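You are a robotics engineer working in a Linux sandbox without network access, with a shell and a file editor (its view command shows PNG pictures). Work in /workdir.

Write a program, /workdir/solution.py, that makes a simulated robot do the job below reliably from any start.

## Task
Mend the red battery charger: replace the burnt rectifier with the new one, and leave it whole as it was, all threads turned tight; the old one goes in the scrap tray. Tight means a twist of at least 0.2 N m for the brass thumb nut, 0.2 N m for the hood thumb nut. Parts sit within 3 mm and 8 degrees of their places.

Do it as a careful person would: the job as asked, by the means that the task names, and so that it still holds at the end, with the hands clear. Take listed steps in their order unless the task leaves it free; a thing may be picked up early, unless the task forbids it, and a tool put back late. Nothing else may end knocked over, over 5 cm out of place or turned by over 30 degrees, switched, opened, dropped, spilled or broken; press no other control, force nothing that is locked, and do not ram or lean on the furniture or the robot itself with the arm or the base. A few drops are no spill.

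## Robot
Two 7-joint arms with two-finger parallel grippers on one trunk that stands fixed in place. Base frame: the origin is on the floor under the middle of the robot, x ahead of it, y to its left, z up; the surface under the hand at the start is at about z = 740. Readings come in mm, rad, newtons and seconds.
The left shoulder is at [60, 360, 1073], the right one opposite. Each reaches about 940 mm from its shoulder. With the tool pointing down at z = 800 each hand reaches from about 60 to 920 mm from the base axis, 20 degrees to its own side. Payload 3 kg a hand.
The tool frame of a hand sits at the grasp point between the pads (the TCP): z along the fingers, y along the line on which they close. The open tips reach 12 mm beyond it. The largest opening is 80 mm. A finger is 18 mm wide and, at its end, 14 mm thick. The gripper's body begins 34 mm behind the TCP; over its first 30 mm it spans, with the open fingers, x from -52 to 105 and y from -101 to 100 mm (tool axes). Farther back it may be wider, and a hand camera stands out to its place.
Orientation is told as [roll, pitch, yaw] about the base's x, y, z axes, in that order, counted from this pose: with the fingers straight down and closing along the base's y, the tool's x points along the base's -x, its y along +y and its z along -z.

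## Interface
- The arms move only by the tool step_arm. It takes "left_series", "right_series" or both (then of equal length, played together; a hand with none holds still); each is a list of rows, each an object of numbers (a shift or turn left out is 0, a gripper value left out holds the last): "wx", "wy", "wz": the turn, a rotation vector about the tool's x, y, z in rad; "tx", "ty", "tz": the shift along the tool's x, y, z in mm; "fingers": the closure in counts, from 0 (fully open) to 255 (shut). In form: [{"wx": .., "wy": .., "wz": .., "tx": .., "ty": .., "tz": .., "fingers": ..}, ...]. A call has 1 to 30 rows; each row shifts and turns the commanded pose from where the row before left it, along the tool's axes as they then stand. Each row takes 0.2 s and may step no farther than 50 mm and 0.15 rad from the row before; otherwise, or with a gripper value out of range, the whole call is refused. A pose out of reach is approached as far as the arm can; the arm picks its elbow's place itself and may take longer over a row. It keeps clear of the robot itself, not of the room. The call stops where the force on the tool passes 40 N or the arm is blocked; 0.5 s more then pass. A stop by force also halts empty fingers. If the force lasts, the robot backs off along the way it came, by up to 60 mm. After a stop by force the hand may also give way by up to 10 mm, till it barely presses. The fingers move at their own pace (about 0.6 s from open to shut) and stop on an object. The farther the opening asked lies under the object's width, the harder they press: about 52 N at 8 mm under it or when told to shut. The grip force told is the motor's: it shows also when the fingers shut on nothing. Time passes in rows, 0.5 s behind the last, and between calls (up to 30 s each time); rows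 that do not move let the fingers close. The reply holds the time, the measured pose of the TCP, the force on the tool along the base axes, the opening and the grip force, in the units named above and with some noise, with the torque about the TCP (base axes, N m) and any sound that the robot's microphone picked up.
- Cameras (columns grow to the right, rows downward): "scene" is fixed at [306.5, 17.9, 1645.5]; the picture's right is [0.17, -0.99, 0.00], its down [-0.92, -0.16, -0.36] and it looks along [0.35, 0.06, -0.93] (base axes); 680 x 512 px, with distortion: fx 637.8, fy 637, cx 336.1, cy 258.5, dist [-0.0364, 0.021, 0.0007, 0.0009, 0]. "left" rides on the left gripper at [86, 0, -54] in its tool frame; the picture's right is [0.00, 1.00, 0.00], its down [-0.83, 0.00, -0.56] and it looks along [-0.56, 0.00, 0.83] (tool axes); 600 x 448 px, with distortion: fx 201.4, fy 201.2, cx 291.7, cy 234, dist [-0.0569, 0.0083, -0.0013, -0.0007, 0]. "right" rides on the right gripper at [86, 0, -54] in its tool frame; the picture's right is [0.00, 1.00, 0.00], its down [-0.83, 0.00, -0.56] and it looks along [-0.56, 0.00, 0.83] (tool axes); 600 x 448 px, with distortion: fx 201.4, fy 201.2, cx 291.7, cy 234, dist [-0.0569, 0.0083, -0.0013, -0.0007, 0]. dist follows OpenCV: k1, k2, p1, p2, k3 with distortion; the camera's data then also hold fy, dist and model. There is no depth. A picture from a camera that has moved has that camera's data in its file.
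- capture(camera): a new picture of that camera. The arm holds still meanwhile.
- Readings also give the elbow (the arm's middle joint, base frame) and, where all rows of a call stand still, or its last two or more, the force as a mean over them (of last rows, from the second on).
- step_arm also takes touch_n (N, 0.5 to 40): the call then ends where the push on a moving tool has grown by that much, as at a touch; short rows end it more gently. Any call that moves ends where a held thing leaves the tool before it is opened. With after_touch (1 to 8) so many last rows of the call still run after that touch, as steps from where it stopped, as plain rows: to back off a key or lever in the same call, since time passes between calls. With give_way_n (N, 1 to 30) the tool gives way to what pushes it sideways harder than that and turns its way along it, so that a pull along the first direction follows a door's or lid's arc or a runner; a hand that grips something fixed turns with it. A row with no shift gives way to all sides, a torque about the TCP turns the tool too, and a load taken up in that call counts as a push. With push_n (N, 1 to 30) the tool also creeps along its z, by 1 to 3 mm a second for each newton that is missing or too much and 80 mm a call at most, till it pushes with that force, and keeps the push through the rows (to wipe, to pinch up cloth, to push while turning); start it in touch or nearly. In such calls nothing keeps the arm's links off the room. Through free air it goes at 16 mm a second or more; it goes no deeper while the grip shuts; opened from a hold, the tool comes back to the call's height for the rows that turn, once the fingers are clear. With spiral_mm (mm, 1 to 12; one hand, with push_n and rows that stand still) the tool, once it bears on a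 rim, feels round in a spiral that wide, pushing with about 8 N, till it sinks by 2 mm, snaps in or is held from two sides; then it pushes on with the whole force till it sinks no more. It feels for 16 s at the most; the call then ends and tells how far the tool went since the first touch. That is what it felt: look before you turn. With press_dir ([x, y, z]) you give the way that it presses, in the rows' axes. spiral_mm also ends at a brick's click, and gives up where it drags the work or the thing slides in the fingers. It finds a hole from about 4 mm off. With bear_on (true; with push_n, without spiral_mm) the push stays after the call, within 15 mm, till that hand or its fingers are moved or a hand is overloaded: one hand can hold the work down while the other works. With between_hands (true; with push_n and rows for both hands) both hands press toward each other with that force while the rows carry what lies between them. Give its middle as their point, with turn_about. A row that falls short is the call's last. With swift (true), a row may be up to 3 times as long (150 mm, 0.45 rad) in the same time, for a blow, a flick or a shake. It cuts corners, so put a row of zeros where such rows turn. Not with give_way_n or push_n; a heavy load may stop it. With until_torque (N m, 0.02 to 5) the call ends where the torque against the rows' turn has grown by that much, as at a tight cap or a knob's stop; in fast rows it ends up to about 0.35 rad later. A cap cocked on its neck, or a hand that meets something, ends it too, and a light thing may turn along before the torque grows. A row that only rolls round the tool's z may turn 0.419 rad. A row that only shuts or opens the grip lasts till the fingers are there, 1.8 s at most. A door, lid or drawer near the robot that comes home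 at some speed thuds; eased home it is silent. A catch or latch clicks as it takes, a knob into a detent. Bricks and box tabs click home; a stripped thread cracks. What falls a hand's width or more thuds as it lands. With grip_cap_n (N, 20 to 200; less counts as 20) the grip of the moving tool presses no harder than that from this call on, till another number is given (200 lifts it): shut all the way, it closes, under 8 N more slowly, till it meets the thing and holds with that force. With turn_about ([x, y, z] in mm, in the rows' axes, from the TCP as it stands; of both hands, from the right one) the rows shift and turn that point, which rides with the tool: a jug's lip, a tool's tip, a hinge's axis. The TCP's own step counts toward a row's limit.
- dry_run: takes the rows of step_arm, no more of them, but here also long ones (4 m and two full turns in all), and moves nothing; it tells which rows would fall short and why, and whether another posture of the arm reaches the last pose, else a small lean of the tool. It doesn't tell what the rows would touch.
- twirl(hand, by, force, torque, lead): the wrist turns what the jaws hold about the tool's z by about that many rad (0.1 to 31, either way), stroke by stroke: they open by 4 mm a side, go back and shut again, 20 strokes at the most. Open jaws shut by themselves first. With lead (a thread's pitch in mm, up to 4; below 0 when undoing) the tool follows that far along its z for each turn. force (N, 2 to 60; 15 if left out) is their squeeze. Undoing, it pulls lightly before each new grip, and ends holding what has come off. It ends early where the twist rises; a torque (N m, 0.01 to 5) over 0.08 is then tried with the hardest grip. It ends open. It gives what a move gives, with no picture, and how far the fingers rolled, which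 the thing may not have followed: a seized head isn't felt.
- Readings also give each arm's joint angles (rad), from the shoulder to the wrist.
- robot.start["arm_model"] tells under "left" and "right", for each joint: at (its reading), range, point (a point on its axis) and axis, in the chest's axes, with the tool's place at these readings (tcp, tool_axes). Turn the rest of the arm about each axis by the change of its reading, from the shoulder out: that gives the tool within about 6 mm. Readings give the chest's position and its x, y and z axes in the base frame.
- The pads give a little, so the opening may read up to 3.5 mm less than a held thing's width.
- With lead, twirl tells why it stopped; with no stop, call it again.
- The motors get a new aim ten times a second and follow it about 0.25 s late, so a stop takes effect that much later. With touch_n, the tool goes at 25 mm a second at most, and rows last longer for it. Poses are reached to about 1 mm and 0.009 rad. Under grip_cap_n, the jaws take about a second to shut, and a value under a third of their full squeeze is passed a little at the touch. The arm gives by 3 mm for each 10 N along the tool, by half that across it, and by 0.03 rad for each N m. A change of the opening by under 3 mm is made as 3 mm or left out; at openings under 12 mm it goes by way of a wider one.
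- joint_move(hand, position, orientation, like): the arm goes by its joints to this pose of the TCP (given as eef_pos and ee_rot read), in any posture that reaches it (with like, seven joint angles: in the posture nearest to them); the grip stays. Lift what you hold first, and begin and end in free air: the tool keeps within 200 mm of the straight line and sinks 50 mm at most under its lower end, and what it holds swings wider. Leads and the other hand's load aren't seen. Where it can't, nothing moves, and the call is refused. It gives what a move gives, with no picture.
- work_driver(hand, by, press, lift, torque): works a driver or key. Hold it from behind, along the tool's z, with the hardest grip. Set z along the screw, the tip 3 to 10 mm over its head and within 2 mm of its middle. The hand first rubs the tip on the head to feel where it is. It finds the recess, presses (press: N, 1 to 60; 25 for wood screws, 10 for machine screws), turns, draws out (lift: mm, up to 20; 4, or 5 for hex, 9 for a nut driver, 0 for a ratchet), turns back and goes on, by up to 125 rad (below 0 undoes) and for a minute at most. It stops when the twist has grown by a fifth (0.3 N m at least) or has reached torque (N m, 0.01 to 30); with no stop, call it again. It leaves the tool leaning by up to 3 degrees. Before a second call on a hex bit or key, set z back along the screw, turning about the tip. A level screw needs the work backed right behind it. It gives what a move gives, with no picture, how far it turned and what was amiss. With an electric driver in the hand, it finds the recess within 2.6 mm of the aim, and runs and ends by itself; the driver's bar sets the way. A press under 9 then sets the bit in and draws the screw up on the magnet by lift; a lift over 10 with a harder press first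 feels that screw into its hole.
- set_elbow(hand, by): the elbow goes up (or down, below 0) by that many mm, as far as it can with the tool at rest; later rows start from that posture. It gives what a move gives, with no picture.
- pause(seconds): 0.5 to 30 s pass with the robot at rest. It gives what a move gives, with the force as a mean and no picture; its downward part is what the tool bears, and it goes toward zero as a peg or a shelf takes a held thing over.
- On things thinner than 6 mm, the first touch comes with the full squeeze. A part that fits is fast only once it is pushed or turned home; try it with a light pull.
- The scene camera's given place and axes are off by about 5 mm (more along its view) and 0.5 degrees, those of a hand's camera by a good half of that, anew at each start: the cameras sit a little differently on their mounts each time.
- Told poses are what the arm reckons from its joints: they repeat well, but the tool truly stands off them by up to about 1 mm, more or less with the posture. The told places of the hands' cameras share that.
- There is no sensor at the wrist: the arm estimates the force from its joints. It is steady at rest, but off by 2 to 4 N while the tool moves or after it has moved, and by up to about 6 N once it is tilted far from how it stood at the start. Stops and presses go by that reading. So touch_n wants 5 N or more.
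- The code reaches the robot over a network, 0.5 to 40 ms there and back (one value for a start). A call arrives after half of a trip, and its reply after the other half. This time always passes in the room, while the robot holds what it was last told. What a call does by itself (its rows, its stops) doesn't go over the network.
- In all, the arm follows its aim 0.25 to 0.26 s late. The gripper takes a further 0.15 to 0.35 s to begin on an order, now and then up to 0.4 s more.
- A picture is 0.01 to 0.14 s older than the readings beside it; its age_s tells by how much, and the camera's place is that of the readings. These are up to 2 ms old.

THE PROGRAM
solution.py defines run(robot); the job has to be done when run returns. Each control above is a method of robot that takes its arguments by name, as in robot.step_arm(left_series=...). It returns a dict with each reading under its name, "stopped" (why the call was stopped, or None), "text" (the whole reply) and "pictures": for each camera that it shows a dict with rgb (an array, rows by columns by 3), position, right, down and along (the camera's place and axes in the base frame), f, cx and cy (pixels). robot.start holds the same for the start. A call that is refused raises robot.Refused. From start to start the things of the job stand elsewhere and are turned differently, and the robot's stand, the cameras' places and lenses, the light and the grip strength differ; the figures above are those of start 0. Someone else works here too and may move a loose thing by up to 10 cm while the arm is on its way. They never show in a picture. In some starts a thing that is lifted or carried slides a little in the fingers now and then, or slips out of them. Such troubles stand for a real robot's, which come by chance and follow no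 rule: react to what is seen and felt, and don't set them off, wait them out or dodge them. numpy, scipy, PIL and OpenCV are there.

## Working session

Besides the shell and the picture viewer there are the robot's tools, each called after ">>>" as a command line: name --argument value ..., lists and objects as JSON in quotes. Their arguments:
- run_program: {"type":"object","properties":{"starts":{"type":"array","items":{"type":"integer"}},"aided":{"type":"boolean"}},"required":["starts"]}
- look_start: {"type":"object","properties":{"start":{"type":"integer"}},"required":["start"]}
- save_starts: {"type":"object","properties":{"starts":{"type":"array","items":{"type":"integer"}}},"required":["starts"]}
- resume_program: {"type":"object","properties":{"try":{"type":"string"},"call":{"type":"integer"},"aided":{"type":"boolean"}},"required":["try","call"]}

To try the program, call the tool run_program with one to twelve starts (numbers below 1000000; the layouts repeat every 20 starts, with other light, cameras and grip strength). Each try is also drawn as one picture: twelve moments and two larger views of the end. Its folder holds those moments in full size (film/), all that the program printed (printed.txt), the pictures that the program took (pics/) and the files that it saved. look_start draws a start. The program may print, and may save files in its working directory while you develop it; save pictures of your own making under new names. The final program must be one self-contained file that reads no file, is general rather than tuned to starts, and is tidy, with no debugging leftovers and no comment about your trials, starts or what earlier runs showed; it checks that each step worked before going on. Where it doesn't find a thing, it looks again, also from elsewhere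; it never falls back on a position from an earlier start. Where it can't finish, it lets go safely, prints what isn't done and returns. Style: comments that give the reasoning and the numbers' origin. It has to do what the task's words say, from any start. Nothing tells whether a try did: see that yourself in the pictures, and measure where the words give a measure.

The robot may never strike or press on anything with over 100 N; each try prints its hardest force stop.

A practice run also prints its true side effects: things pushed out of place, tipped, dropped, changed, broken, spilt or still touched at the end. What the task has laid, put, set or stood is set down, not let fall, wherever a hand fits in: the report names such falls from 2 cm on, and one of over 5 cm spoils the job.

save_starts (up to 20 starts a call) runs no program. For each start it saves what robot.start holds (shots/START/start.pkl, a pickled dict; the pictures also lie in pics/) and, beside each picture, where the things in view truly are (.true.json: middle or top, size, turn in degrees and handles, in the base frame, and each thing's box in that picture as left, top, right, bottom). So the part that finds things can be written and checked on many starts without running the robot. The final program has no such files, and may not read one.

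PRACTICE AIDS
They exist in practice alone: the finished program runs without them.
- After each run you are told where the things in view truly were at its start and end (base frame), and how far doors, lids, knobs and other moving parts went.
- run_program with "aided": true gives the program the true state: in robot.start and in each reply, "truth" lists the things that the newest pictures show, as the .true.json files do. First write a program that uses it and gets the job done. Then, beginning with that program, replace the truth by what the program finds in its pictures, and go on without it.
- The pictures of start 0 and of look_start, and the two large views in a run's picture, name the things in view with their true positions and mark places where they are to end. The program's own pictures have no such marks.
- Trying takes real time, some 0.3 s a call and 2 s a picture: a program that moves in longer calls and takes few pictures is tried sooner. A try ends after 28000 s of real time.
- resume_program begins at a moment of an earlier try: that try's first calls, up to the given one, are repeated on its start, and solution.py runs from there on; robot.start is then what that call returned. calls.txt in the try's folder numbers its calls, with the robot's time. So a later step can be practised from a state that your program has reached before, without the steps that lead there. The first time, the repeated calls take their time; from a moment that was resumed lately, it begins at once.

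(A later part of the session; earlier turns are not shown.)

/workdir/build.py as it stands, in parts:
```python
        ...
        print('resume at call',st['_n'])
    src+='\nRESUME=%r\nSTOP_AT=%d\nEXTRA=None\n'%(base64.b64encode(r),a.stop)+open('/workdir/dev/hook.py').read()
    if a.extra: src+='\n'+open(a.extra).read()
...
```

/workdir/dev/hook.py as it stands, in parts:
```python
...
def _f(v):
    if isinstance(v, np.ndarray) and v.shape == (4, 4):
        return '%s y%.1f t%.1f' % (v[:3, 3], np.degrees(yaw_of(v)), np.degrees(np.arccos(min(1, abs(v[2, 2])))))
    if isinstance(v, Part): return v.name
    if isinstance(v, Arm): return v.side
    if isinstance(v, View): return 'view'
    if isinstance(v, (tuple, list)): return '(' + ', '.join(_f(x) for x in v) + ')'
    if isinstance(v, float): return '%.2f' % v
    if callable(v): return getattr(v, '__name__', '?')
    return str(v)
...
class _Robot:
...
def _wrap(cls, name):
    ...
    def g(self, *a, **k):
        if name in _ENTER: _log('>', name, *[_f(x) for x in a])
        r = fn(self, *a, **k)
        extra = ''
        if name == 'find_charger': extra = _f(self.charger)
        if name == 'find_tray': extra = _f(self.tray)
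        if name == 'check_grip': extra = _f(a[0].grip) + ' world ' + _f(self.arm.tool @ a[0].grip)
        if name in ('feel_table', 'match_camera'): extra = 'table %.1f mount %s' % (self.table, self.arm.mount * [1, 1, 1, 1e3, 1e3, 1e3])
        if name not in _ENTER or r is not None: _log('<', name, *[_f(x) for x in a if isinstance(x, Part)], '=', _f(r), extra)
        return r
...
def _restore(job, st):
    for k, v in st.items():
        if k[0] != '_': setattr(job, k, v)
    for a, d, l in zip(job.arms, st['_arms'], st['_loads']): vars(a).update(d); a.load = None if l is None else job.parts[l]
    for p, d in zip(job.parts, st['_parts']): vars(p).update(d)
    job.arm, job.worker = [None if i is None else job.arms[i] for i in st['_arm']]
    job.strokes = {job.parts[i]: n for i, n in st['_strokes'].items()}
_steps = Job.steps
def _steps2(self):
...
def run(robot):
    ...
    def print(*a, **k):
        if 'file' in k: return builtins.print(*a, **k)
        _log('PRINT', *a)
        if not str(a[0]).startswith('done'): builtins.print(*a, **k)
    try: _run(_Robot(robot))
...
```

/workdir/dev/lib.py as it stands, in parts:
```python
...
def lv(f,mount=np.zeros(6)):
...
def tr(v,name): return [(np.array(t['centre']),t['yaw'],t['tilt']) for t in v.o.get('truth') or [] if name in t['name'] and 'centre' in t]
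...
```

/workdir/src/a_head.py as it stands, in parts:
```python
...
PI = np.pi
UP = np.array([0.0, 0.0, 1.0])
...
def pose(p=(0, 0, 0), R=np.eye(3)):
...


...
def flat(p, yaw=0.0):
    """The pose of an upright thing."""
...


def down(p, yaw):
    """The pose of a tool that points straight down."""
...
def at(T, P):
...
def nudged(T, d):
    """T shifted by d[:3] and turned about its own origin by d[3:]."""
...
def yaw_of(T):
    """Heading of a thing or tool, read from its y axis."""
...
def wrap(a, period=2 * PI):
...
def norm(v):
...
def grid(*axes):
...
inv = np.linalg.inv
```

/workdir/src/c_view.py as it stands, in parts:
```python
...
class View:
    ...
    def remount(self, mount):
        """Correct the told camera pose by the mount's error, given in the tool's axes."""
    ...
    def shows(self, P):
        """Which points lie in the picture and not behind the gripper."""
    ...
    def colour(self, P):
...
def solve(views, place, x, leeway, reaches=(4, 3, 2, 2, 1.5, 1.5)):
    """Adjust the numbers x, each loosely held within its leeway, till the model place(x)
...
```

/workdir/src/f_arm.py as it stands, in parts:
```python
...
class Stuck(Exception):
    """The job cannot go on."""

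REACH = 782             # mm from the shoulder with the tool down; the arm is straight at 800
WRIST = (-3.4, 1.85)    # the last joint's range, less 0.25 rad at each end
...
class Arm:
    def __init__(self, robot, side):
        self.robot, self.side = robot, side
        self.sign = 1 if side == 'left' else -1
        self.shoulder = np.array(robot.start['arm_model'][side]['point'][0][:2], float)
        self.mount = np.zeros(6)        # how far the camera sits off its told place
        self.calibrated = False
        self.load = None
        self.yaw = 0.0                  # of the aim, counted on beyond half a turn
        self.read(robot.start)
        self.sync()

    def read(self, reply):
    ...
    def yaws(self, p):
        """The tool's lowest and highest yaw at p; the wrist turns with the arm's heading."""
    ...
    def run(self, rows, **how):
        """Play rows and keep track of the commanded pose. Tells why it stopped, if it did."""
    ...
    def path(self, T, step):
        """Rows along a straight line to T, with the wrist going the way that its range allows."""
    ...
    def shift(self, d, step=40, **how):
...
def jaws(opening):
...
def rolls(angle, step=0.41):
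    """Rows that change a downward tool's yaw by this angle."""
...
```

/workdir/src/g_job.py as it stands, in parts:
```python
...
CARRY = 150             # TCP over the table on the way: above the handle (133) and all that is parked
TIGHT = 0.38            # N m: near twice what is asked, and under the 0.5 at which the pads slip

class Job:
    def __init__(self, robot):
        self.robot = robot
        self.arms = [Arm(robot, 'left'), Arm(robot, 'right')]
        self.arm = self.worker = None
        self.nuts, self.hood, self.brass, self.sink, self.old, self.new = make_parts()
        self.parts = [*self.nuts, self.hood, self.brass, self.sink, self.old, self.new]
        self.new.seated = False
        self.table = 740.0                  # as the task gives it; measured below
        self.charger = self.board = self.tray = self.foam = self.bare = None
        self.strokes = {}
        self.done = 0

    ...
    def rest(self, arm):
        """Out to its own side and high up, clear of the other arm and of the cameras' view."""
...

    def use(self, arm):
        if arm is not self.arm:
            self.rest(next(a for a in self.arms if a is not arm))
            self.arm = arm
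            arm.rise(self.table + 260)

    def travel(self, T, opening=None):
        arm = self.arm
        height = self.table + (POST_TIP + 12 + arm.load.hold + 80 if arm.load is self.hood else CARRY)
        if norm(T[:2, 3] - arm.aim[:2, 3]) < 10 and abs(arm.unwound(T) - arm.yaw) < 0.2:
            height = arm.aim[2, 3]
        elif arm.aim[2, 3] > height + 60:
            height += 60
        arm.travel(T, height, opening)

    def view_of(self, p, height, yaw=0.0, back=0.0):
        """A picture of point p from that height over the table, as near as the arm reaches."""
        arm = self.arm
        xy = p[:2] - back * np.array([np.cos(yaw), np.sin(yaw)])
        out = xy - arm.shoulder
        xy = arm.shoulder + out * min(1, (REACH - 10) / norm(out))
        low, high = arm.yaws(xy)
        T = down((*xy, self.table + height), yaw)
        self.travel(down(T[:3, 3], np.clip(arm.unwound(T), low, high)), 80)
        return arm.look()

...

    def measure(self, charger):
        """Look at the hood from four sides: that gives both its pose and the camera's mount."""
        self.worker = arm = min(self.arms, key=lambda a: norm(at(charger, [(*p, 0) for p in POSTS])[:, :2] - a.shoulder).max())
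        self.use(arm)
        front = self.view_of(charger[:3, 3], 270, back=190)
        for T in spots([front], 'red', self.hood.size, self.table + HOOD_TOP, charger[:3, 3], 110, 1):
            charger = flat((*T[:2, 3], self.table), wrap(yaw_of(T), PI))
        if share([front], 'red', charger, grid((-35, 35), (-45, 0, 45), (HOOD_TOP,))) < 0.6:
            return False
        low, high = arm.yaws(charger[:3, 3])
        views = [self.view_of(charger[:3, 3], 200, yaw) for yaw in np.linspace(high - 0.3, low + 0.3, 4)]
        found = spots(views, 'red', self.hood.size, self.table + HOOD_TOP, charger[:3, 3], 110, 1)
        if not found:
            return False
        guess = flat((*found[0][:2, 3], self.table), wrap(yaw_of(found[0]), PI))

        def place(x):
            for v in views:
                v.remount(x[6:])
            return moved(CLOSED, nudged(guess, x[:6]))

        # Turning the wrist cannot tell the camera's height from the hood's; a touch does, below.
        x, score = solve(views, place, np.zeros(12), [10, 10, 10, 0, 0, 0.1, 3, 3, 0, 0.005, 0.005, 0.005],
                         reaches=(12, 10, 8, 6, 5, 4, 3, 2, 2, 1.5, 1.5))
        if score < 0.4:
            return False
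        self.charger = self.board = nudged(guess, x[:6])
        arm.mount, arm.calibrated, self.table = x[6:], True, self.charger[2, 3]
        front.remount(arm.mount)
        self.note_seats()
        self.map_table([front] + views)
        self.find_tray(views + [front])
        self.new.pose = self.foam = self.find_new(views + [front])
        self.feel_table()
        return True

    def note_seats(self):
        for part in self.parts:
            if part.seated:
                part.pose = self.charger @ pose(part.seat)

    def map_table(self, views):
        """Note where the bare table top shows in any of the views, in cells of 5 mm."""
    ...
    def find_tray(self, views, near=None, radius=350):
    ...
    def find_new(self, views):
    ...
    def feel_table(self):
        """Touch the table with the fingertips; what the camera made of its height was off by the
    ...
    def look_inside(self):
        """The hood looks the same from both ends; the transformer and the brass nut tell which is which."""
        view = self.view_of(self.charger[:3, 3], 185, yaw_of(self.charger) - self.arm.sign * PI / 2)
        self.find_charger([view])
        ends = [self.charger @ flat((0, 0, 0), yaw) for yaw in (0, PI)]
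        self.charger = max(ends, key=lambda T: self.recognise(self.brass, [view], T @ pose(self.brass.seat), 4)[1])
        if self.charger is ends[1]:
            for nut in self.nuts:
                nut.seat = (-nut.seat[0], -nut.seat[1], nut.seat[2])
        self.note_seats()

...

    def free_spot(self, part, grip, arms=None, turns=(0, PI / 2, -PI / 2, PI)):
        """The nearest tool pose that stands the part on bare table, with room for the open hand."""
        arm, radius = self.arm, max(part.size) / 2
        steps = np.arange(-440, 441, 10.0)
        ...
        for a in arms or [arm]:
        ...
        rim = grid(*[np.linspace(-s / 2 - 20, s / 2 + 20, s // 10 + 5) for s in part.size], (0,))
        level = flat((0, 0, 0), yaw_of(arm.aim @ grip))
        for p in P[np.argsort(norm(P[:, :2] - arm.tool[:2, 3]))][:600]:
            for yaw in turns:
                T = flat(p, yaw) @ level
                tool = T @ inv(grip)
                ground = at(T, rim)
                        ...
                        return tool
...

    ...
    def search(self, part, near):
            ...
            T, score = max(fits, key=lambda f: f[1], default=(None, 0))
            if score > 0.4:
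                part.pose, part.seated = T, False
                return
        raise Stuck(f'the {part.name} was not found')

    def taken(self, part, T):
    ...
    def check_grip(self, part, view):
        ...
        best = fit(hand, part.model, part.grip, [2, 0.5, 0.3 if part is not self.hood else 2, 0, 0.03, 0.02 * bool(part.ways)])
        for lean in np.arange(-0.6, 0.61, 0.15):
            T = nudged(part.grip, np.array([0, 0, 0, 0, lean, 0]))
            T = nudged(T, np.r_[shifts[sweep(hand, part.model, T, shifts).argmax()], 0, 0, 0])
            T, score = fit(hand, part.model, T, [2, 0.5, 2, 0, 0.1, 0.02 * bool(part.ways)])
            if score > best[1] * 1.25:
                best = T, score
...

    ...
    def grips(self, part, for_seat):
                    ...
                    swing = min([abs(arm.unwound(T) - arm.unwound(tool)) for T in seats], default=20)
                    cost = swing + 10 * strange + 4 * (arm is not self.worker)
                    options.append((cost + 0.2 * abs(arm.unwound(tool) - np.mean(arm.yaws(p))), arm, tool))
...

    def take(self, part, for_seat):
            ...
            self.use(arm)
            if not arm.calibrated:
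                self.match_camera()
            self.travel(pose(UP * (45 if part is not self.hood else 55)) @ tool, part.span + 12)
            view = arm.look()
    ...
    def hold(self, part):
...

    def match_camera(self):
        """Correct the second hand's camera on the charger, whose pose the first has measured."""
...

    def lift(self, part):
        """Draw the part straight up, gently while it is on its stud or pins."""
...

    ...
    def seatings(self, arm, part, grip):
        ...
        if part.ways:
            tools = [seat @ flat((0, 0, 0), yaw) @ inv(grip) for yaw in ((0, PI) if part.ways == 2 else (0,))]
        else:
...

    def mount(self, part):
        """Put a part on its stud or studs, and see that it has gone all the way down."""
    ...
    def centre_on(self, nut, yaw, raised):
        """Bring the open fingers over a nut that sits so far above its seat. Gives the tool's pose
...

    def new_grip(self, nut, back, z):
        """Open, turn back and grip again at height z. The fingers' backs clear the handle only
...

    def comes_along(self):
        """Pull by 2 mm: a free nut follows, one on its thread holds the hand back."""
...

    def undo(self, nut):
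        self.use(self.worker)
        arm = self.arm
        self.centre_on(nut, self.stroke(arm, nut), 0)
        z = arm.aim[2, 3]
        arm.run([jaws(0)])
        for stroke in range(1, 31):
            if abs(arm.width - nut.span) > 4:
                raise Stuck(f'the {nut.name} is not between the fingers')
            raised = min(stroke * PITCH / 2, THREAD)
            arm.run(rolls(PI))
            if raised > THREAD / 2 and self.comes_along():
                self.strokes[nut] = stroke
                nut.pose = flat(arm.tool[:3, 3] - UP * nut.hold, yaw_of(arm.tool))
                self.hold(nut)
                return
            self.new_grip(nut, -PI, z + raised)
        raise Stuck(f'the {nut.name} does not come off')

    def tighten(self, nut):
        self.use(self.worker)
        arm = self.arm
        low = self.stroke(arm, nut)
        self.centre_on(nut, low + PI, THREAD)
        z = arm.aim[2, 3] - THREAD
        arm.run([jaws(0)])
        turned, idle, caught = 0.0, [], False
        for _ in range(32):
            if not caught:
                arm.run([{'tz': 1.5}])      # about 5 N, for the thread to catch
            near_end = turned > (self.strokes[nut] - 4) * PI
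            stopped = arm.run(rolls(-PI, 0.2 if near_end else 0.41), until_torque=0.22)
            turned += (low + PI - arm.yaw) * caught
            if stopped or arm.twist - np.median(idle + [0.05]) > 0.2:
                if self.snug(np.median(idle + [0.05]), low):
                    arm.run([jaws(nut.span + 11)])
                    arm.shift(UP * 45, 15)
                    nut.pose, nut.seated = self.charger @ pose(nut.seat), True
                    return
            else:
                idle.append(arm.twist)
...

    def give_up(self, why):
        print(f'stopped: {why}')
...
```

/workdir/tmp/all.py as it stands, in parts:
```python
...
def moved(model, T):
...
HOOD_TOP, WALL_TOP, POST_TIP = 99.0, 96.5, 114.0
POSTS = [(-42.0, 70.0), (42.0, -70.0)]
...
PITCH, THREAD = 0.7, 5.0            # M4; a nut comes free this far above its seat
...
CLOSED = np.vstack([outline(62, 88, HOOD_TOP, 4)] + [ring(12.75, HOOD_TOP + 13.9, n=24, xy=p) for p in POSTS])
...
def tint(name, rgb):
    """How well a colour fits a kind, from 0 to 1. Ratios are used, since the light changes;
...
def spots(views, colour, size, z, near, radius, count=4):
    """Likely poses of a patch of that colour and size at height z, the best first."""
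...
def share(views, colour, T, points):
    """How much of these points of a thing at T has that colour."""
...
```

View /workdir/tmp/a.png

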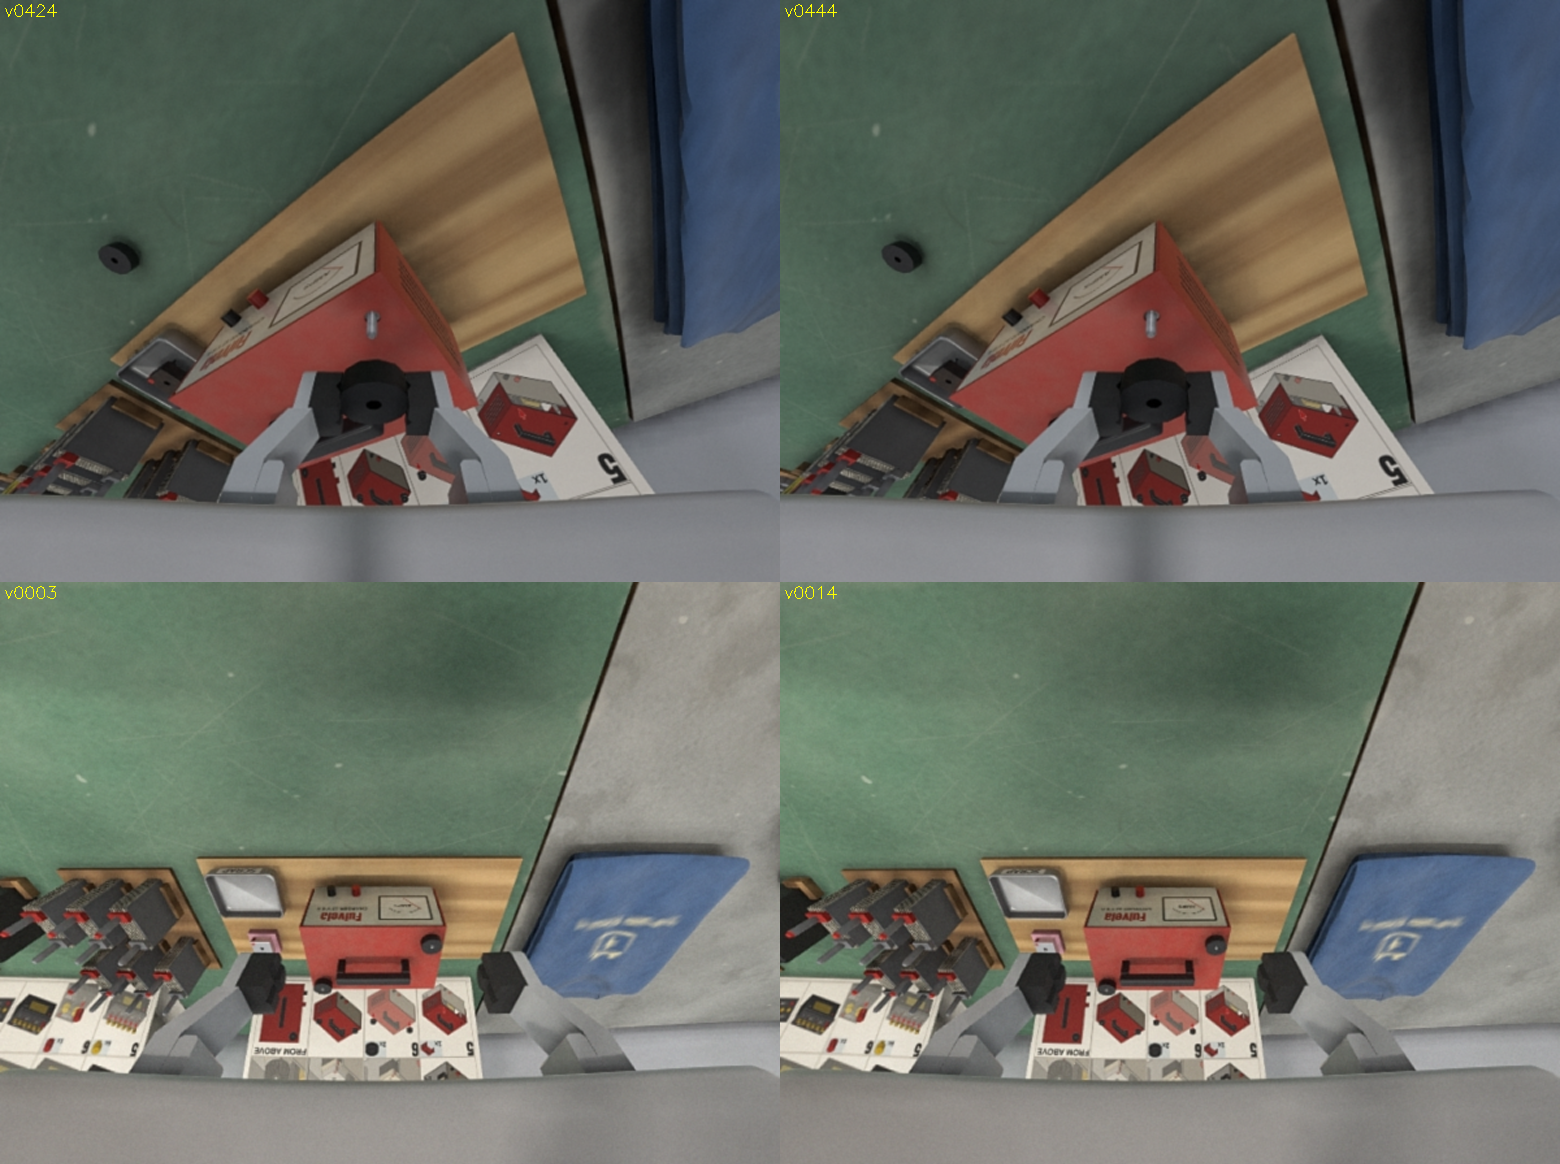

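```bash
cd /workdir; cat > dev/t5.py <<'E'
exec(open('/workdir/dev/lib.py').read())
for d in ['018_start27','019_start20','019_start21','019_start23','019_start25']:
    fs=sorted(glob.glob(f'runs/{d}/v*.pkl'))
    for f in fs[:2]+fs[6:7]+fs[12:13]:
        v=lv(f); h=tr(v,'charger hood')
        body=np.median(v.rgb[405:440,60:540].reshape(-1,3),0)
        if h:
            P=h[0][0]+[0,0,23]+grid((-35,35),(-45,0,45),(0,)); c=np.median(v.colour(P),0)+8; n=(c-8)/body*body.mean()+8
            print(d,v.name,list(v.o['pictures'])[0],'body',body,body/body.mean(),'hood',c,c[0]/c[1],c[1]/c[2],'norm',n[0]/n[1],n[1]/n[2])
E
python dev/t5.py | cut -c1-200; awk '/=== STEP 14/,/=== STEP 15/' runs/019_start21/log.txt | grep 'Tz\|snug' | sed -e "s/{'until_torque': 0.22}/U/" -e 's/\[[-0-9., ]*, \([-0-9.]*\)\] \[[-0-9., ]*, \([-0-9.]*\)\] F/z \1 yaw \2 F/' | cut -c1-120 | tail -52
```

```text
018_start27 v0003 right body [158.71 153.91 142.2 ] [1.05 1.02 0.94] hood [119.09  63.95  56.04] 1.8622935 1.1410421 norm 1.8082696 1.0656717
018_start27 v0007 right body [164.09 158.59 149.24] [1.04 1.01 0.95] hood [171.14  90.15  77.56] 1.8982401 1.1624327 norm 1.8369563 1.1005323
018_start27 v0073 right body [163.78 156.97 143.51] [1.06 1.01 0.93] hood [142.01  73.17  64.07] 1.9407889 1.1420147 norm 1.863273 1.0552732
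018_start27 v0215 right body [133.5  131.11 115.9 ] [1.05 1.03 0.91] hood [161.62 136.04 124.38] 1.1880977 1.0937271 norm 1.1675904 0.97410846
019_start20 v0003 left body [121.91 122.86 128.09] [0.98 0.99 1.03] hood [106.29  65.49  63.62] 1.6230555 1.02937 norm 1.6355782 1.0676425
019_start20 v0006 left body [135.38 135.76 141.04] [0.99 0.99 1.03] hood [144.9   69.72  64.18] 2.078259 1.0863693 norm 2.0852003 1.1233505
019_start20 v0024 right body [127.7  134.47 134.04] [0.97 1.02 1.01] hood [110.6   77.01  76.74] 1.4361519 1.0035559 norm 1.5058736 1.0006913
019_start20 v0044 right body [104.61 110.31 111.87] [0.96 1.01 1.03] hood [128.16  75.32  70.66] 1.7014731 1.0659397 norm 1.7873284 1.079168
019_start21 v0003 left body [151.45 147.05 142.57] [1.03 1.   0.97] hood [130.7   81.94  76.86] 1.5950118 1.0661659 norm 1.5515723 1.0369259
019_start21 v0006 left body [143.75 140.15 135.89] [1.03 1.   0.97] hood [165.2   85.57  76.84] 1.9305725 1.113666 norm 1.8844378 1.0831786
019_start21 v0024 right body [144.71 141.61 134.41] [1.03 1.01 0.96] hood [113.95  80.73  75.57] 1.4114627 1.068207 norm 1.3830283 1.0193151
019_start21 v0043 right body [122.61 117.42 108.71] [1.05 1.01 0.94] hood [163.72  91.73  83.67] 1.7847046 1.09632 norm 1.7122611 1.0222384
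019_start23 v0003 left body [147.1  142.23 141.09] [1.03 0.99 0.98] hood [108.98  59.47  56.1 ] 1.8326364 1.0599897 norm 1.7772901 1.0527487
019_start23 v0006 left body [164.2 158.  153.4] [1.04 1.   0.97] hood [148.09  83.27  78.31] 1.778459 1.063287 norm 1.7151101 1.0354179
019_start23 v0073 left body [150.76 146.27 141.51] [1.03 1.   0.97] hood [117.28  64.71  60.87] 1.8122414 1.0632076 norm 1.7618029 1.0330381
019_start23 v0226 left body [117.67 115.77 114.47] [1.01 1.   0.99] hood [75.66 87.56 76.89] 0.86411023 1.1387978 norm 0.85162103 1.1273282
019_start25 v0003 left body [150.55 144.78 147.43] [1.02 0.98 1.  ] hood [115.69  63.69  59.54] 1.8165286 1.0695493 norm 1.7535111 1.0866528
019_start25 v0007 left body [134.26 128.07 124.4 ] [1.04 0.99 0.97] hood [172.49  91.95  82.96] 1.8760052 1.1083227 norm 1.7939718 1.0796162
019_start25 v0073 left body [149.75 142.48 135.68] [1.05 1.   0.95] hood [116.17  68.57  68.75] 1.6941582 0.99743545 norm 1.6175809 0.9551725
019_start25 v0218 left body [156.39 149.2  149.05] [1.03 0.98 0.98] hood [73.78 85.23 73.99] 0.8657096 1.1519301 norm 0.82997555 1.1511307
[ 333  568.4]    . r 13  z 839.7 yaw -3.094 F [0.2, 0.1, 0.6] Tz 0.14 w 23.4 j7 -2.229  
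[ 334  571.3]    . r 8 U z 839.6 yaw 0.044 F [-1.4, -1.0, 1.7] Tz 0.12 w 23.4 j7 0.642  
[ 335  576.0]    . r 13  z 840.0 yaw -3.093 F [1.2, 0.9, 0.8] Tz 0.19 w 23.4 j7 -2.236  
[ 336  578.1]    . r 8 U z 839.8 yaw 0.044 F [0.5, -0.3, 0.3] Tz 0.16 w 23.4 j7 0.639  
[ 337  582.3]    . r 13  z 838.9 yaw -3.095 F [0.8, 0.3, 1.4] Tz 0.15 w 23.4 j7 -2.231  
[ 338  584.5]    . r 8 U z 838.7 yaw 0.042 F [2.4, 0.3, 1.1] Tz 0.07 w 23.4 j7 0.639  
[ 339  588.8]    . r 13  z 838.7 yaw -3.097 F [1.5, 1.2, 0.2] Tz 0.21 w 23.4 j7 -2.232  
[ 340  590.9]    . r 8 U z 838.5 yaw 0.045 F [-1.5, 1.8, 0.3] Tz 0.03 w 23.4 j7 0.632  
[ 341  595.1]    . r 13  z 838.4 yaw -3.095 F [0.8, 1.8, 0.6] Tz 0.24 w 23.4 j7 -2.232  
[ 342  597.2]    . r 8 U z 838.4 yaw 0.042 F [-2.1, -1.3, 1.0] Tz 0.16 w 23.4 j7 0.635  
[ 343  601.3]    . r 13  z 838.1 yaw -3.094 F [0.0, 1.3, 0.2] Tz 0.08 w 23.4 j7 -2.238  
[ 344  604.7]    . r 8 U z 838.1 yaw 0.042 F [-2.6, -1.2, 0.1] Tz 0.22 w 23.4 j7 0.634  
[ 345  609.5]    . r 13  z 837.7 yaw -3.091 F [1.7, 0.7, 0.3] Tz 0.0 w 23.4 j7 -2.238  
[ 346  610.5]    . r 8 U z 837.6 yaw 2.599 F [1.2, 2.9, 0.8] Tz 0.16 w 23.4 j7 -1.695 STOP stopped in row 3 (right hand)
[ 347  611.4]    . r 2  z 837.6 yaw 2.557 F [1.7, 3.3, 0.9] Tz 0.07 w 23.4 j7 -1.655  
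[ 348  612.4]    . r 2  z 837.6 yaw 2.518 F [0.6, 2.4, 2.3] Tz 0.19 w 23.4 j7 -1.621  
[ 349  613.3]    . r 2  z 837.6 yaw 2.482 F [0.5, 2.6, 1.5] Tz 0.03 w 23.4 j7 -1.587  
[ 349  613.3] < snug = False 
[ 350  616.4]    . r 7  z 839.2 yaw -3.103 F [0.2, 3.3, 0.7] Tz 0.09 w 23.4 j7 -2.229  
[ 351  621.3]    . r 16 U z 838.9 yaw 0.038 F [0.7, 0.9, 2.1] Tz 0.09 w 23.4 j7 0.635  
[ 352  625.2]    . r 13  z 838.5 yaw -3.103 F [-0.8, 2.1, 1.0] Tz -0.03 w 23.4 j7 -2.227  
[ 353  629.2]    . r 16 U z 838.3 yaw 1.243 F [1.3, 2.0, 0.9] Tz 0.31 w 23.4 j7 -0.457 STOP stopped in row 11 (right han
[ 354  630.1]    . r 2  z 838.3 yaw 1.203 F [1.8, 0.8, 0.9] Tz 0.18 w 23.4 j7 -0.422  
[ 355  631.0]    . r 2  z 838.3 yaw 1.163 F [2.2, 1.4, 1.6] Tz 0.19 w 23.4 j7 -0.386  
[ 356  631.9]    . r 2  z 838.3 yaw 1.124 F [1.6, 2.0, 1.0] Tz 0.27 w 23.4 j7 -0.349  
[ 356  631.9] < snug = False 
[ 357  635.6]    . r 11  z 837.6 yaw -3.098 F [0.6, 3.3, 2.4] Tz 0.21 w 25.0 j7 -2.239  
[ 358  639.3]    . r 16 U z 837.2 yaw 0.04 F [-1.0, -3.3, 1.9] Tz 0.24 w 25.0 j7 0.634  
[ 359  643.3]    . r 13  z 836.4 yaw -3.096 F [1.4, 1.2, 0.3] Tz 0.08 w 25.0 j7 -2.241  
[ 360  644.6]    . r 16 U z 836.4 yaw 2.786 F [1.9, 1.8, 2.1] Tz 0.01 w 24.6 j7 -1.866 STOP stopped in row 3 (right hand
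[ 361  645.5]    . r 2  z 836.4 yaw 2.758 F [2.2, 2.9, 2.4] Tz 0.23 w 24.6 j7 -1.841  
[ 362  646.4]    . r 2  z 836.4 yaw 2.716 F [0.9, 0.5, 1.4] Tz 0.5 w 24.6 j7 -1.801  
[ 363  647.3]    . r 2  z 836.4 yaw 2.681 F [0.3, -0.1, 1.3] Tz 0.41 w 24.6 j7 -1.77  
[ 364  648.2]    . r 2  z 836.4 yaw 2.639 F [2.2, 2.7, 1.5] Tz 0.31 w 24.6 j7 -1.731  
[ 365  649.1]    . r 2  z 836.3 yaw 2.597 F [-0.2, 0.9, 2.1] Tz 0.34 w 24.6 j7 -1.695  
[ 366  650.0]    . r 2  z 836.3 yaw 2.559 F [-1.4, 0.6, 2.3] Tz 0.34 w 24.6 j7 -1.658  
[ 367  650.9]    . r 2  z 836.3 yaw 2.518 F [-2.0, 0.1, 2.6] Tz 0.44 w 25.0 j7 -1.623  
[ 368  651.9]    . r 2  z 836.3 yaw 2.478 F [-0.5, 1.3, 2.4] Tz 0.35 w 25.0 j7 -1.585  
[ 369  652.8]    . r 2  z 836.3 yaw 2.44 F [-1.0, -0.6, 3.1] Tz 0.4 w 25.0 j7 -1.55  
[ 370  653.7]    . r 2  z 836.3 yaw 2.398 F [1.6, 2.0, 1.4] Tz 0.33 w 25.0 j7 -1.511  
[ 371  654.6]    . r 2  z 836.3 yaw 2.354 F [2.5, 1.5, 1.8] Tz 0.25 w 25.0 j7 -1.473  
[ 372  655.5]    . r 2  z 836.3 yaw 2.316 F [1.2, -0.7, 1.5] Tz 0.2 w 25.0 j7 -1.436  
[ 372  655.5] < snug = False 
[ 373  659.2]    . r 8  z 838.2 yaw -3.091 F [0.3, 1.8, 3.9] Tz 0.13 w 25.0 j7 -2.241  
[ 374  660.8]    . r 16 U z 838.1 yaw 2.723 F [0.7, 1.4, 1.8] Tz -0.04 w 23.4 j7 -1.812 STOP stopped in row 4 (right han
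[ 375  661.7]    . r 2  z 838.1 yaw 2.702 F [1.4, 0.8, 1.3] Tz 0.49 w 23.4 j7 -1.792  
[ 376  662.6]    . r 2  z 838.1 yaw 2.669 F [3.1, 1.0, 1.2] Tz 0.53 w 23.4 j7 -1.761  
[ 377  663.5]    . r 2  z 838.1 yaw 2.627 F [2.5, 0.1, 1.2] Tz 0.48 w 23.4 j7 -1.723  
[ 378  664.5]    . r 2  z 838.1 yaw 2.588 F [2.8, 0.0, 1.0] Tz 0.6 w 23.4 j7 -1.689  
[ 378  664.5] < snug = True 
[ 379  665.4]    . r 1  z 838.1 yaw 2.571 F [2.3, -0.1, 1.0] Tz 0.17 w 36.5 j7 -1.674  
[ 380  666.7]    . r 4  z 883.1 yaw 2.571 F [1.3, 0.2, -1.5] Tz -0.01 w 36.5 j7 -1.686  
```

```bash
cd /workdir; cat > dev/t6.py <<'E'
exec(open('/workdir/dev/lib.py').read())
for d,n in [('018_start27',3),('019_start20',3),('019_start21',3),('019_start21',14),('019_start23',3),('019_start25',3)]:
    v=lv(f'runs/{d}/v{n:04d}.pkl'); h=tr(v,'charger hood')[0][0]
    for T in spots([v],'red',(124,176),839,h,110,2):
        print(d,n,h,T[:3,3],np.degrees(yaw_of(T)),share([v],'red',flat((*T[:2,3],740),yaw_of(T)),grid((-35,35),(-45,0,45),(99,))), v.shows(at(T,grid((-35,35),(-45,0,45),(0,)))), tint('red',v.colour(at(T,grid((-35,35),(-45,0,45),(0,))))))
E
python dev/t6.py; grep -n 'measure\|LOOK' runs/019_start20/log.txt | head -12 | cut -c1-80; sed -n 1,14p runs/019_start20/log.txt | cut -c1-120
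```

```text
018_start27 3 [623.  20. 816.] [619.72  16.72 839.  ] -0.0 0.7726103407996041 [ True  True  True  True  True  True] [1.   1.   1.   0.73 1.   0.68]
018_start27 3 [623.  20. 816.] [619.72 -72.56 839.  ] -0.0 0.28308003209531307 [ True  True  True False  True  True] [0.   0.03 1.   0.   0.   0.67]
019_start20 3 [673. 120. 816.] [664.76 116.72 839.  ] -0.0 0.42857142857142855 [ True  True  True  True  True  True] [1. 1. 1. 0. 0. 0.]
019_start20 3 [673. 120. 816.] [664.76  27.44 839.  ] -0.0 0.16666666666666666 [ True  True  True False  True  True] [0. 0. 1. 0. 0. 0.]
019_start21 3 [623. 120. 816.] [614.76 121.68 839.  ] -0.0 0.5764451537813459 [ True  True  True  True  True  True] [1.   1.   1.   0.04 0.   1.  ]
019_start21 3 [623. 120. 816.] [614.76  32.4  839.  ] -0.0 0.24109851320584616 [ True  True  True False  True  True] [0.   0.37 1.   0.   0.01 0.07]
019_start21 14 [623. 120. 816.] [614.76 121.68 839.  ] -0.0 0.4847677946090698 [ True  True  True  True  True  True] [1.   1.   1.   0.   0.   0.39]
019_start21 14 [623. 120. 816.] [614.76  32.4  839.  ] -0.0 0.16346922091075353 [ True  True  True  True  True  True] [0.   0.14 1.   0.   0.   0.  ]
019_start23 3 [623.  70. 816.] [619.72  66.72 839.  ] -0.0 0.7376972096306937 [ True  True  True  True  True  True] [1.   1.   1.   0.45 0.96 0.75]
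019_start23 3 [623.  70. 816.] [619.72 156.   839.  ] -0.0 0.49965774161475046 [ True  True  True  True  True  True] [1.   0.84 0.   0.66 1.   0.  ]
019_start25 3 [723. 170. 816.] [719.72 166.72 839.  ] -0.0 0.5306009565080915 [ True  True  True  True  True  True] [1.   1.   1.   0.71 0.   0.  ]
019_start25 3 [723. 170. 816.] [719.72  77.44 839.  ] -0.0 0.3510782207761492 [ True  True  True  True  True  True] [0.   0.78 1.   0.   0.   0.68]
4:[   3    4.2] LOOK v0003 new 723,-65,762 y0 t0 | hood 673,120,816 y0 t0 | hood
5:[   3    4.2] < measure = False 
8:[   6    6.0] LOOK v0006 new 723,-65,762 y0 t0 | hood 673,120,816 y0 t0 | hood
11:[   9   12.2] LOOK v0009 new 723,-65,762 y0 t0 | hood 673,120,816 y0 t0 | hoo
15:[  14   20.4] LOOK v0014 new 723,-65,762 y0 t0 | hood 673,120,816 y0 t0 | hoo
16:[  14   20.4] < measure = False 
19:[  17   26.6] LOOK v0017 new 723,-65,762 y0 t0 | hood 673,120,816 y0 t0 | hoo
23:[  21   31.3] LOOK v0021 new 723,-65,762 y0 t0 | hood 673,120,816 y0 t0 | hoo
26:[  24   33.4] LOOK v0024 new 723,-65,762 y0 t0 | hood 673,120,816 y0 t0 | hoo
29:[  27   35.5] LOOK v0027 new 723,-65,762 y0 t0 | hood 673,120,816 y0 t0 | hoo
32:[  30   37.5] LOOK v0030 new 723,-65,762 y0 t0 | hood 673,120,816 y0 t0 | hoo
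33:[  30   37.5] < measure = False 
[   0    0.0] === STEP 0
[   1    3.1]    . r 10  [419.5, -510.8, 1080.5] [0.004, -0.002, 0.002] F [-0.2, 2.5, 0.0] Tz 0.1 w 80.0 j7 -0.237  
[   2    4.2]    . l 3  [477.7, 122.0, 1009.5] [0.003, 0.002, 0.001] F [0.6, -1.5, -0.4] Tz 0.29 w 80.0 j7 0.49  
[   3    4.2] LOOK v0003 new 723,-65,762 y0 t0 | hood 673,120,816 y0 t0 | hood nut 631,190,846 y0 t0 | hood nut 715,50,8
[   3    4.2] < measure = False 
[   4    5.3]    . l 2  [477.7, 122.1, 1040.5] [0.0, 0.0, 0.002] F [2.6, -1.4, -0.7] Tz -0.21 w 80.0 j7 0.48  
[   5    6.0]    . l 1  [500.6, 160.1, 1039.6] [-0.002, 0.003, 0.0] F [1.0, -0.4, -1.0] Tz -0.18 w 80.0 j7 0.394  
[   6    6.0] LOOK v0006 new 723,-65,762 y0 t0 | hood 673,120,816 y0 t0 | hood nut 631,190,846 y0 t0 | hood nut 715,50,8
[   7    9.1]    . l 9  [420.7, 509.1, 1079.8] [0.0, 0.002, 0.001] F [-0.4, -0.2, 0.8] Tz -0.05 w 80.0 j7 -0.269  
[   8   12.2]    . r 9  [500.4, -161.5, 1040.3] [0.0, 0.0, 0.0] F [-0.3, 1.5, 0.0] Tz 0.23 w 80.0 j7 0.408  
[   9   12.2] LOOK v0009 new 723,-65,762 y0 t0 | hood 673,120,816 y0 t0 | hood nut 631,190,846 y0 t0 | hood nut 715,50,8
[  10   15.3]    . r 9  [420.9, -509.7, 1080.3] [0.0, 0.0, 0.0] F [-0.6, 0.7, 0.1] Tz 0.14 w 80.0 j7 -0.223  
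[  12   17.3]    . r 1  [420.2, -510.2, 1080.1] [0.0, 0.0, 0.0] F [-0.3, 1.3, 0.2] Tz 0.15 w 80.0 j7 -0.225  
[  13   20.4]    . l 9  [477.6, 122.8, 1009.5] [0.0, 0.002, 0.001] F [0.9, -0.3, 1.1] Tz -0.04 w 80.0 j7 0.483  
```

```bash
cd /workdir; python - <<'E'
p='src/g_job.py'; s=open(p).read()
a=s.index("    def measure(self, charger):"); b=s.index("    def note_seats(self):")
s=s[:a]+'''    def measure(self, charger):
        """Go and see whether that is the charger; if so, take stock of all that stands round it."""
        self.use(min(self.arms, key=lambda a: norm(charger[:2, 3] - a.shoulder)))
        front = self.view_of(charger[:3, 3], 270, back=190)
        charger = self.hood_in([front], charger)
        if charger is None:
            return False
        self.worker = min(self.arms, key=lambda a: norm(at(charger, [(*p, 0) for p in POSTS])[:, :2] - a.shoulder).max())
        if self.worker is not self.arm:
            self.use(self.worker)
            front = self.view_of(charger[:3, 3], 270, back=190)
        charger, views = self.calibrate(charger, 10, 0)
        if charger is None:
            return False
        self.charger = self.board = charger
        self.table = charger[2, 3]
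        front.remount(self.arm.mount)
        self.note_seats()
        self.map_table([front] + views)
        self.find_tray(views + [front])
        self.new.pose = self.foam = self.find_new(views + [front])
        self.feel_table()
        self.use(self.other())
        self.calibrate(self.charger, 0, 3)
        return True

    def hood_in(self, views, near):
        """The charger's rough pose from the red of its hood."""
        for T in spots(views, 'red', self.hood.size, self.table + HOOD_TOP, near[:3, 3], 110, 1):
            if share(views, 'red', T, grid(np.arange(-50, 51, 20), np.arange(-75, 76, 15), (0,))) > 0.45:
                return flat((*T[:2, 3], self.table), wrap(yaw_of(T), PI))
        return None

    def calibrate(self, charger, hood_leeway, camera_leeway):
        """Look at the hood from four sides: that gives both its pose and the camera's mount. It
        cannot tell the camera's height from the hood's, so only one of the two is left free."""
        arm = self.arm
        low, high = arm.yaws(charger[:3, 3])
        views = [self.view_of(charger[:3, 3], 200, yaw) for yaw in np.linspace(high - 0.3, low + 0.3, 4)]
        guess = self.hood_in(views, charger)
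        if guess is None:
            return None, views

        def place(x):
            for v in views:
                v.remount(x[6:])
            return moved(CLOSED, nudged(guess, x[:6]))

        x, score = solve(views, place, np.zeros(12), [10, 10, hood_leeway, 0, 0, 0.1, 3, 3, camera_leeway, 0.005, 0.005, 0.005],
                         reaches=(12, 10, 8, 6, 5, 4, 3, 2, 2, 1.5, 1.5))
        if score < 0.35:
            return None, views
        arm.mount = x[6:]
        return nudged(guess, x[:6]), views

'''+s[b:]
s=s.replace('''    def use(self, arm):
        if arm is not self.arm:
            self.rest(next(a for a in self.arms if a is not arm))
            self.arm = arm
''','''    def other(self):
        return self.arms[self.arm is self.arms[0]]

    def use(self, arm):
        if arm is not self.arm:
            self.arm = arm
            self.rest(self.other())
''')
s=s.replace('''            if not arm.calibrated:
                self.match_camera()
''','')
a=s.index("    def match_camera(self):"); b=s.index("    def lift(self, part):")
s=s[:a]+s[b:]
s=s.replace('''        for lean in np.arange(-0.6, 0.61, 0.15):
''','''        for lean in np.arange(-0.6, 0.61, 0.15) if best[1] < 0.45 else ():
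''').replace("if score > best[1] * 1.25:","if score > max(best[1] * 1.25, 0.45):")
s=s.replace("""tools = [seat @ flat((0, 0, 0), yaw) @ inv(grip) for yaw in ((0, PI) if part.ways == 2 else (0,))]""","""tools = [seat @ inv(grip)]""")
s=s.replace("""            if score > 0.4:
                part.pose, part.seated = T, False
""","""            if score > 0.4:
                if part is self.hood:       # it looks the same from both ends and cannot have turned far
                    T = flat(T[:3, 3], yaw_of(self.charger) + wrap(yaw_of(T) - yaw_of(self.charger), PI))
                part.pose, part.seated = T, False
""")
s=s.replace("""        level = flat((0, 0, 0), yaw_of(arm.aim @ grip))
        for p in P[np.argsort(norm(P[:, :2] - arm.tool[:2, 3]))][:600]:
            for yaw in turns:
                T = flat(p, yaw) @ level
""","""        for p in P[np.argsort(norm(P[:, :2] - arm.tool[:2, 3]))][:600]:
            for yaw in (0,) if part is self.hood else (0, PI / 2, -PI / 2, PI):
                T = flat(p, yaw + yaw_of(arm.aim @ grip))
""").replace("def free_spot(self, part, grip, arms=None, turns=(0, PI / 2, -PI / 2, PI)):","def free_spot(self, part, grip, arms=None):").replace("arm, radius = self.arm, max(part.size) / 2","arm = self.arm")
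s=s.replace("""        if self.charger is ends[1]:
            for nut in self.nuts:""","""        if self.charger is ends[1]:
            self.hood.pose = self.hood.pose @ flat((0, 0, 0), PI)
            for nut in self.nuts:""")
a=s.index("    def new_grip(self"); b=s.index("    def comes_along(self):")
s=s[:a]+'''    def new_grip(self, nut, tool, yaw):
        """Open, turn back to that yaw and grip again at the tool's place. The fingers' backs clear
        the handle only if the hand goes up by 12 mm for the way back."""
        arm = self.arm
        up = arm.path(down(tool[:3, 3] + 12 * UP, arm.yaw), 40)
        arm.run([jaws(nut.span + 11)] + up + rolls(yaw - arm.yaw) + [{'tz': 6.0}] * 2 + [jaws(0)])

'''+s[b:]
a=s.index("    def undo(self, nut):"); b=s.index("    def give_up(self")
s=s[:a]+'''    def undo(self, nut):
        self.use(self.worker)
        arm = self.arm
        low = self.stroke(arm, nut)
        home = self.centre_on(nut, low, 0)
        arm.run([jaws(0)])
        for stroke in range(1, 31):
            if abs(arm.width - nut.span) > 4:
                raise Stuck(f'the {nut.name} is not between the fingers')
            raised = min(stroke * PITCH / 2, THREAD)
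            arm.run(rolls(PI))
            if raised > THREAD / 2 and self.comes_along():
                nut.pose = flat(arm.tool[:3, 3] - UP * nut.hold, yaw_of(arm.tool))
                self.hold(nut)
                return
            self.new_grip(nut, pose(UP * raised) @ home, low)
        raise Stuck(f'the {nut.name} does not come off')

    def tighten(self, nut):
        self.use(self.worker)
        arm = self.arm
        low = self.stroke(arm, nut)
        home = self.centre_on(nut, low + PI, THREAD)
        arm.run([jaws(0)])
        raised, idle, twists = THREAD, [0.1], [0, 0]
        for _ in range(36):
            caught = raised < THREAD
            if not caught:
                arm.run([{'tz': 1.5}])      # about 5 N, for the thread to catch
            far = raised > 2 * PITCH
            stopped = arm.run(rolls(-PI, 0.41 if far else 0.2), until_torque=0.32 if far else 0.24)
            if stopped or arm.twist - np.median(idle) > 0.25:
                twists.append(self.snug(np.median(idle), low))
                if twists[-1] > TIGHT or sorted(twists)[-2] > 0.75 * TIGHT:
                    break
            else:
                idle.append(arm.twist)
            if not caught:
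                arm.run([{'tz': -1.5}])
                caught = not self.comes_along()
                if not caught:
                    arm.run([{'tz': 2.0}])
            raised = max(raised - caught * (low + PI - arm.yaw) * PITCH / (2 * PI), 0)
            self.new_grip(nut, pose(UP * raised) @ home, low + PI)
        else:
            raise Stuck(f'the {nut.name} does not get tight')
        arm.run([jaws(nut.span + 11)])
        arm.shift(UP * 45, 15)
        print(f'{nut.name}: about {max(twists):.2f} N m', raised)
        nut.pose, nut.seated = self.charger @ pose(nut.seat), True

    def snug(self, idle, low):
        """Turn on in small steps and give the highest twist, as a mean of four readings; single
        ones scatter by 0.07 N m. Pads that slip over a corner of the nut bite again within 0.8 rad."""
        arm, readings, best = self.arm, [], 0.0
        while arm.yaw > low - 0.2 and len(readings) < 24 and best < TIGHT:
            arm.run(rolls(-0.04) + [{}])
            readings.append(arm.twist - idle)
            if len(readings) >= 4:
                best = max(best, np.mean(readings[-4:]))
                if best < 0.15:
                    break
        return best

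'''+s[b:]
s=s.replace("        self.strokes = {}\n","").replace("TIGHT = 0.38 ","TIGHT = 0.36 ")
s=s.replace("(REACH - 10) / norm(out)","(REACH - 20) / norm(out)")
s=s.replace("cost = swing + 10 * strange + 4 * (arm is not self.worker)","cost = swing + 10 * strange + 4 * (arm is not self.worker)")
open(p,'w').write(s)
p='src/f_arm.py'; s=open(p).read()
s=s.replace("REACH = 782 ","REACH = 795 ").replace("the arm is straight at 800","the arm is straight at 802").replace("        self.calibrated = False\n","")
open(p,'w').write(s)
p='dev/hook.py'; s=open(p).read()
s=s.replace("'match_camera'","'calibrate'").replace("    job.strokes = {job.parts[i]: n for i, n in st['_strokes'].items()}\n","")
s=s.replace("    if isinstance(v, float): return '%.2f' % v","    if isinstance(v, (float, np.floating)): return '%.2f' % v")
s=s.replace("if not str(a[0]).startswith('done'): builtins.print(*a, **k)","if not str(a[0]).startswith('done') and 'N m' not in str(a[0]): builtins.print(*a, **k)")
open(p,'w').write(s)
E
python build.py --dev
```

```text
(no output)
```

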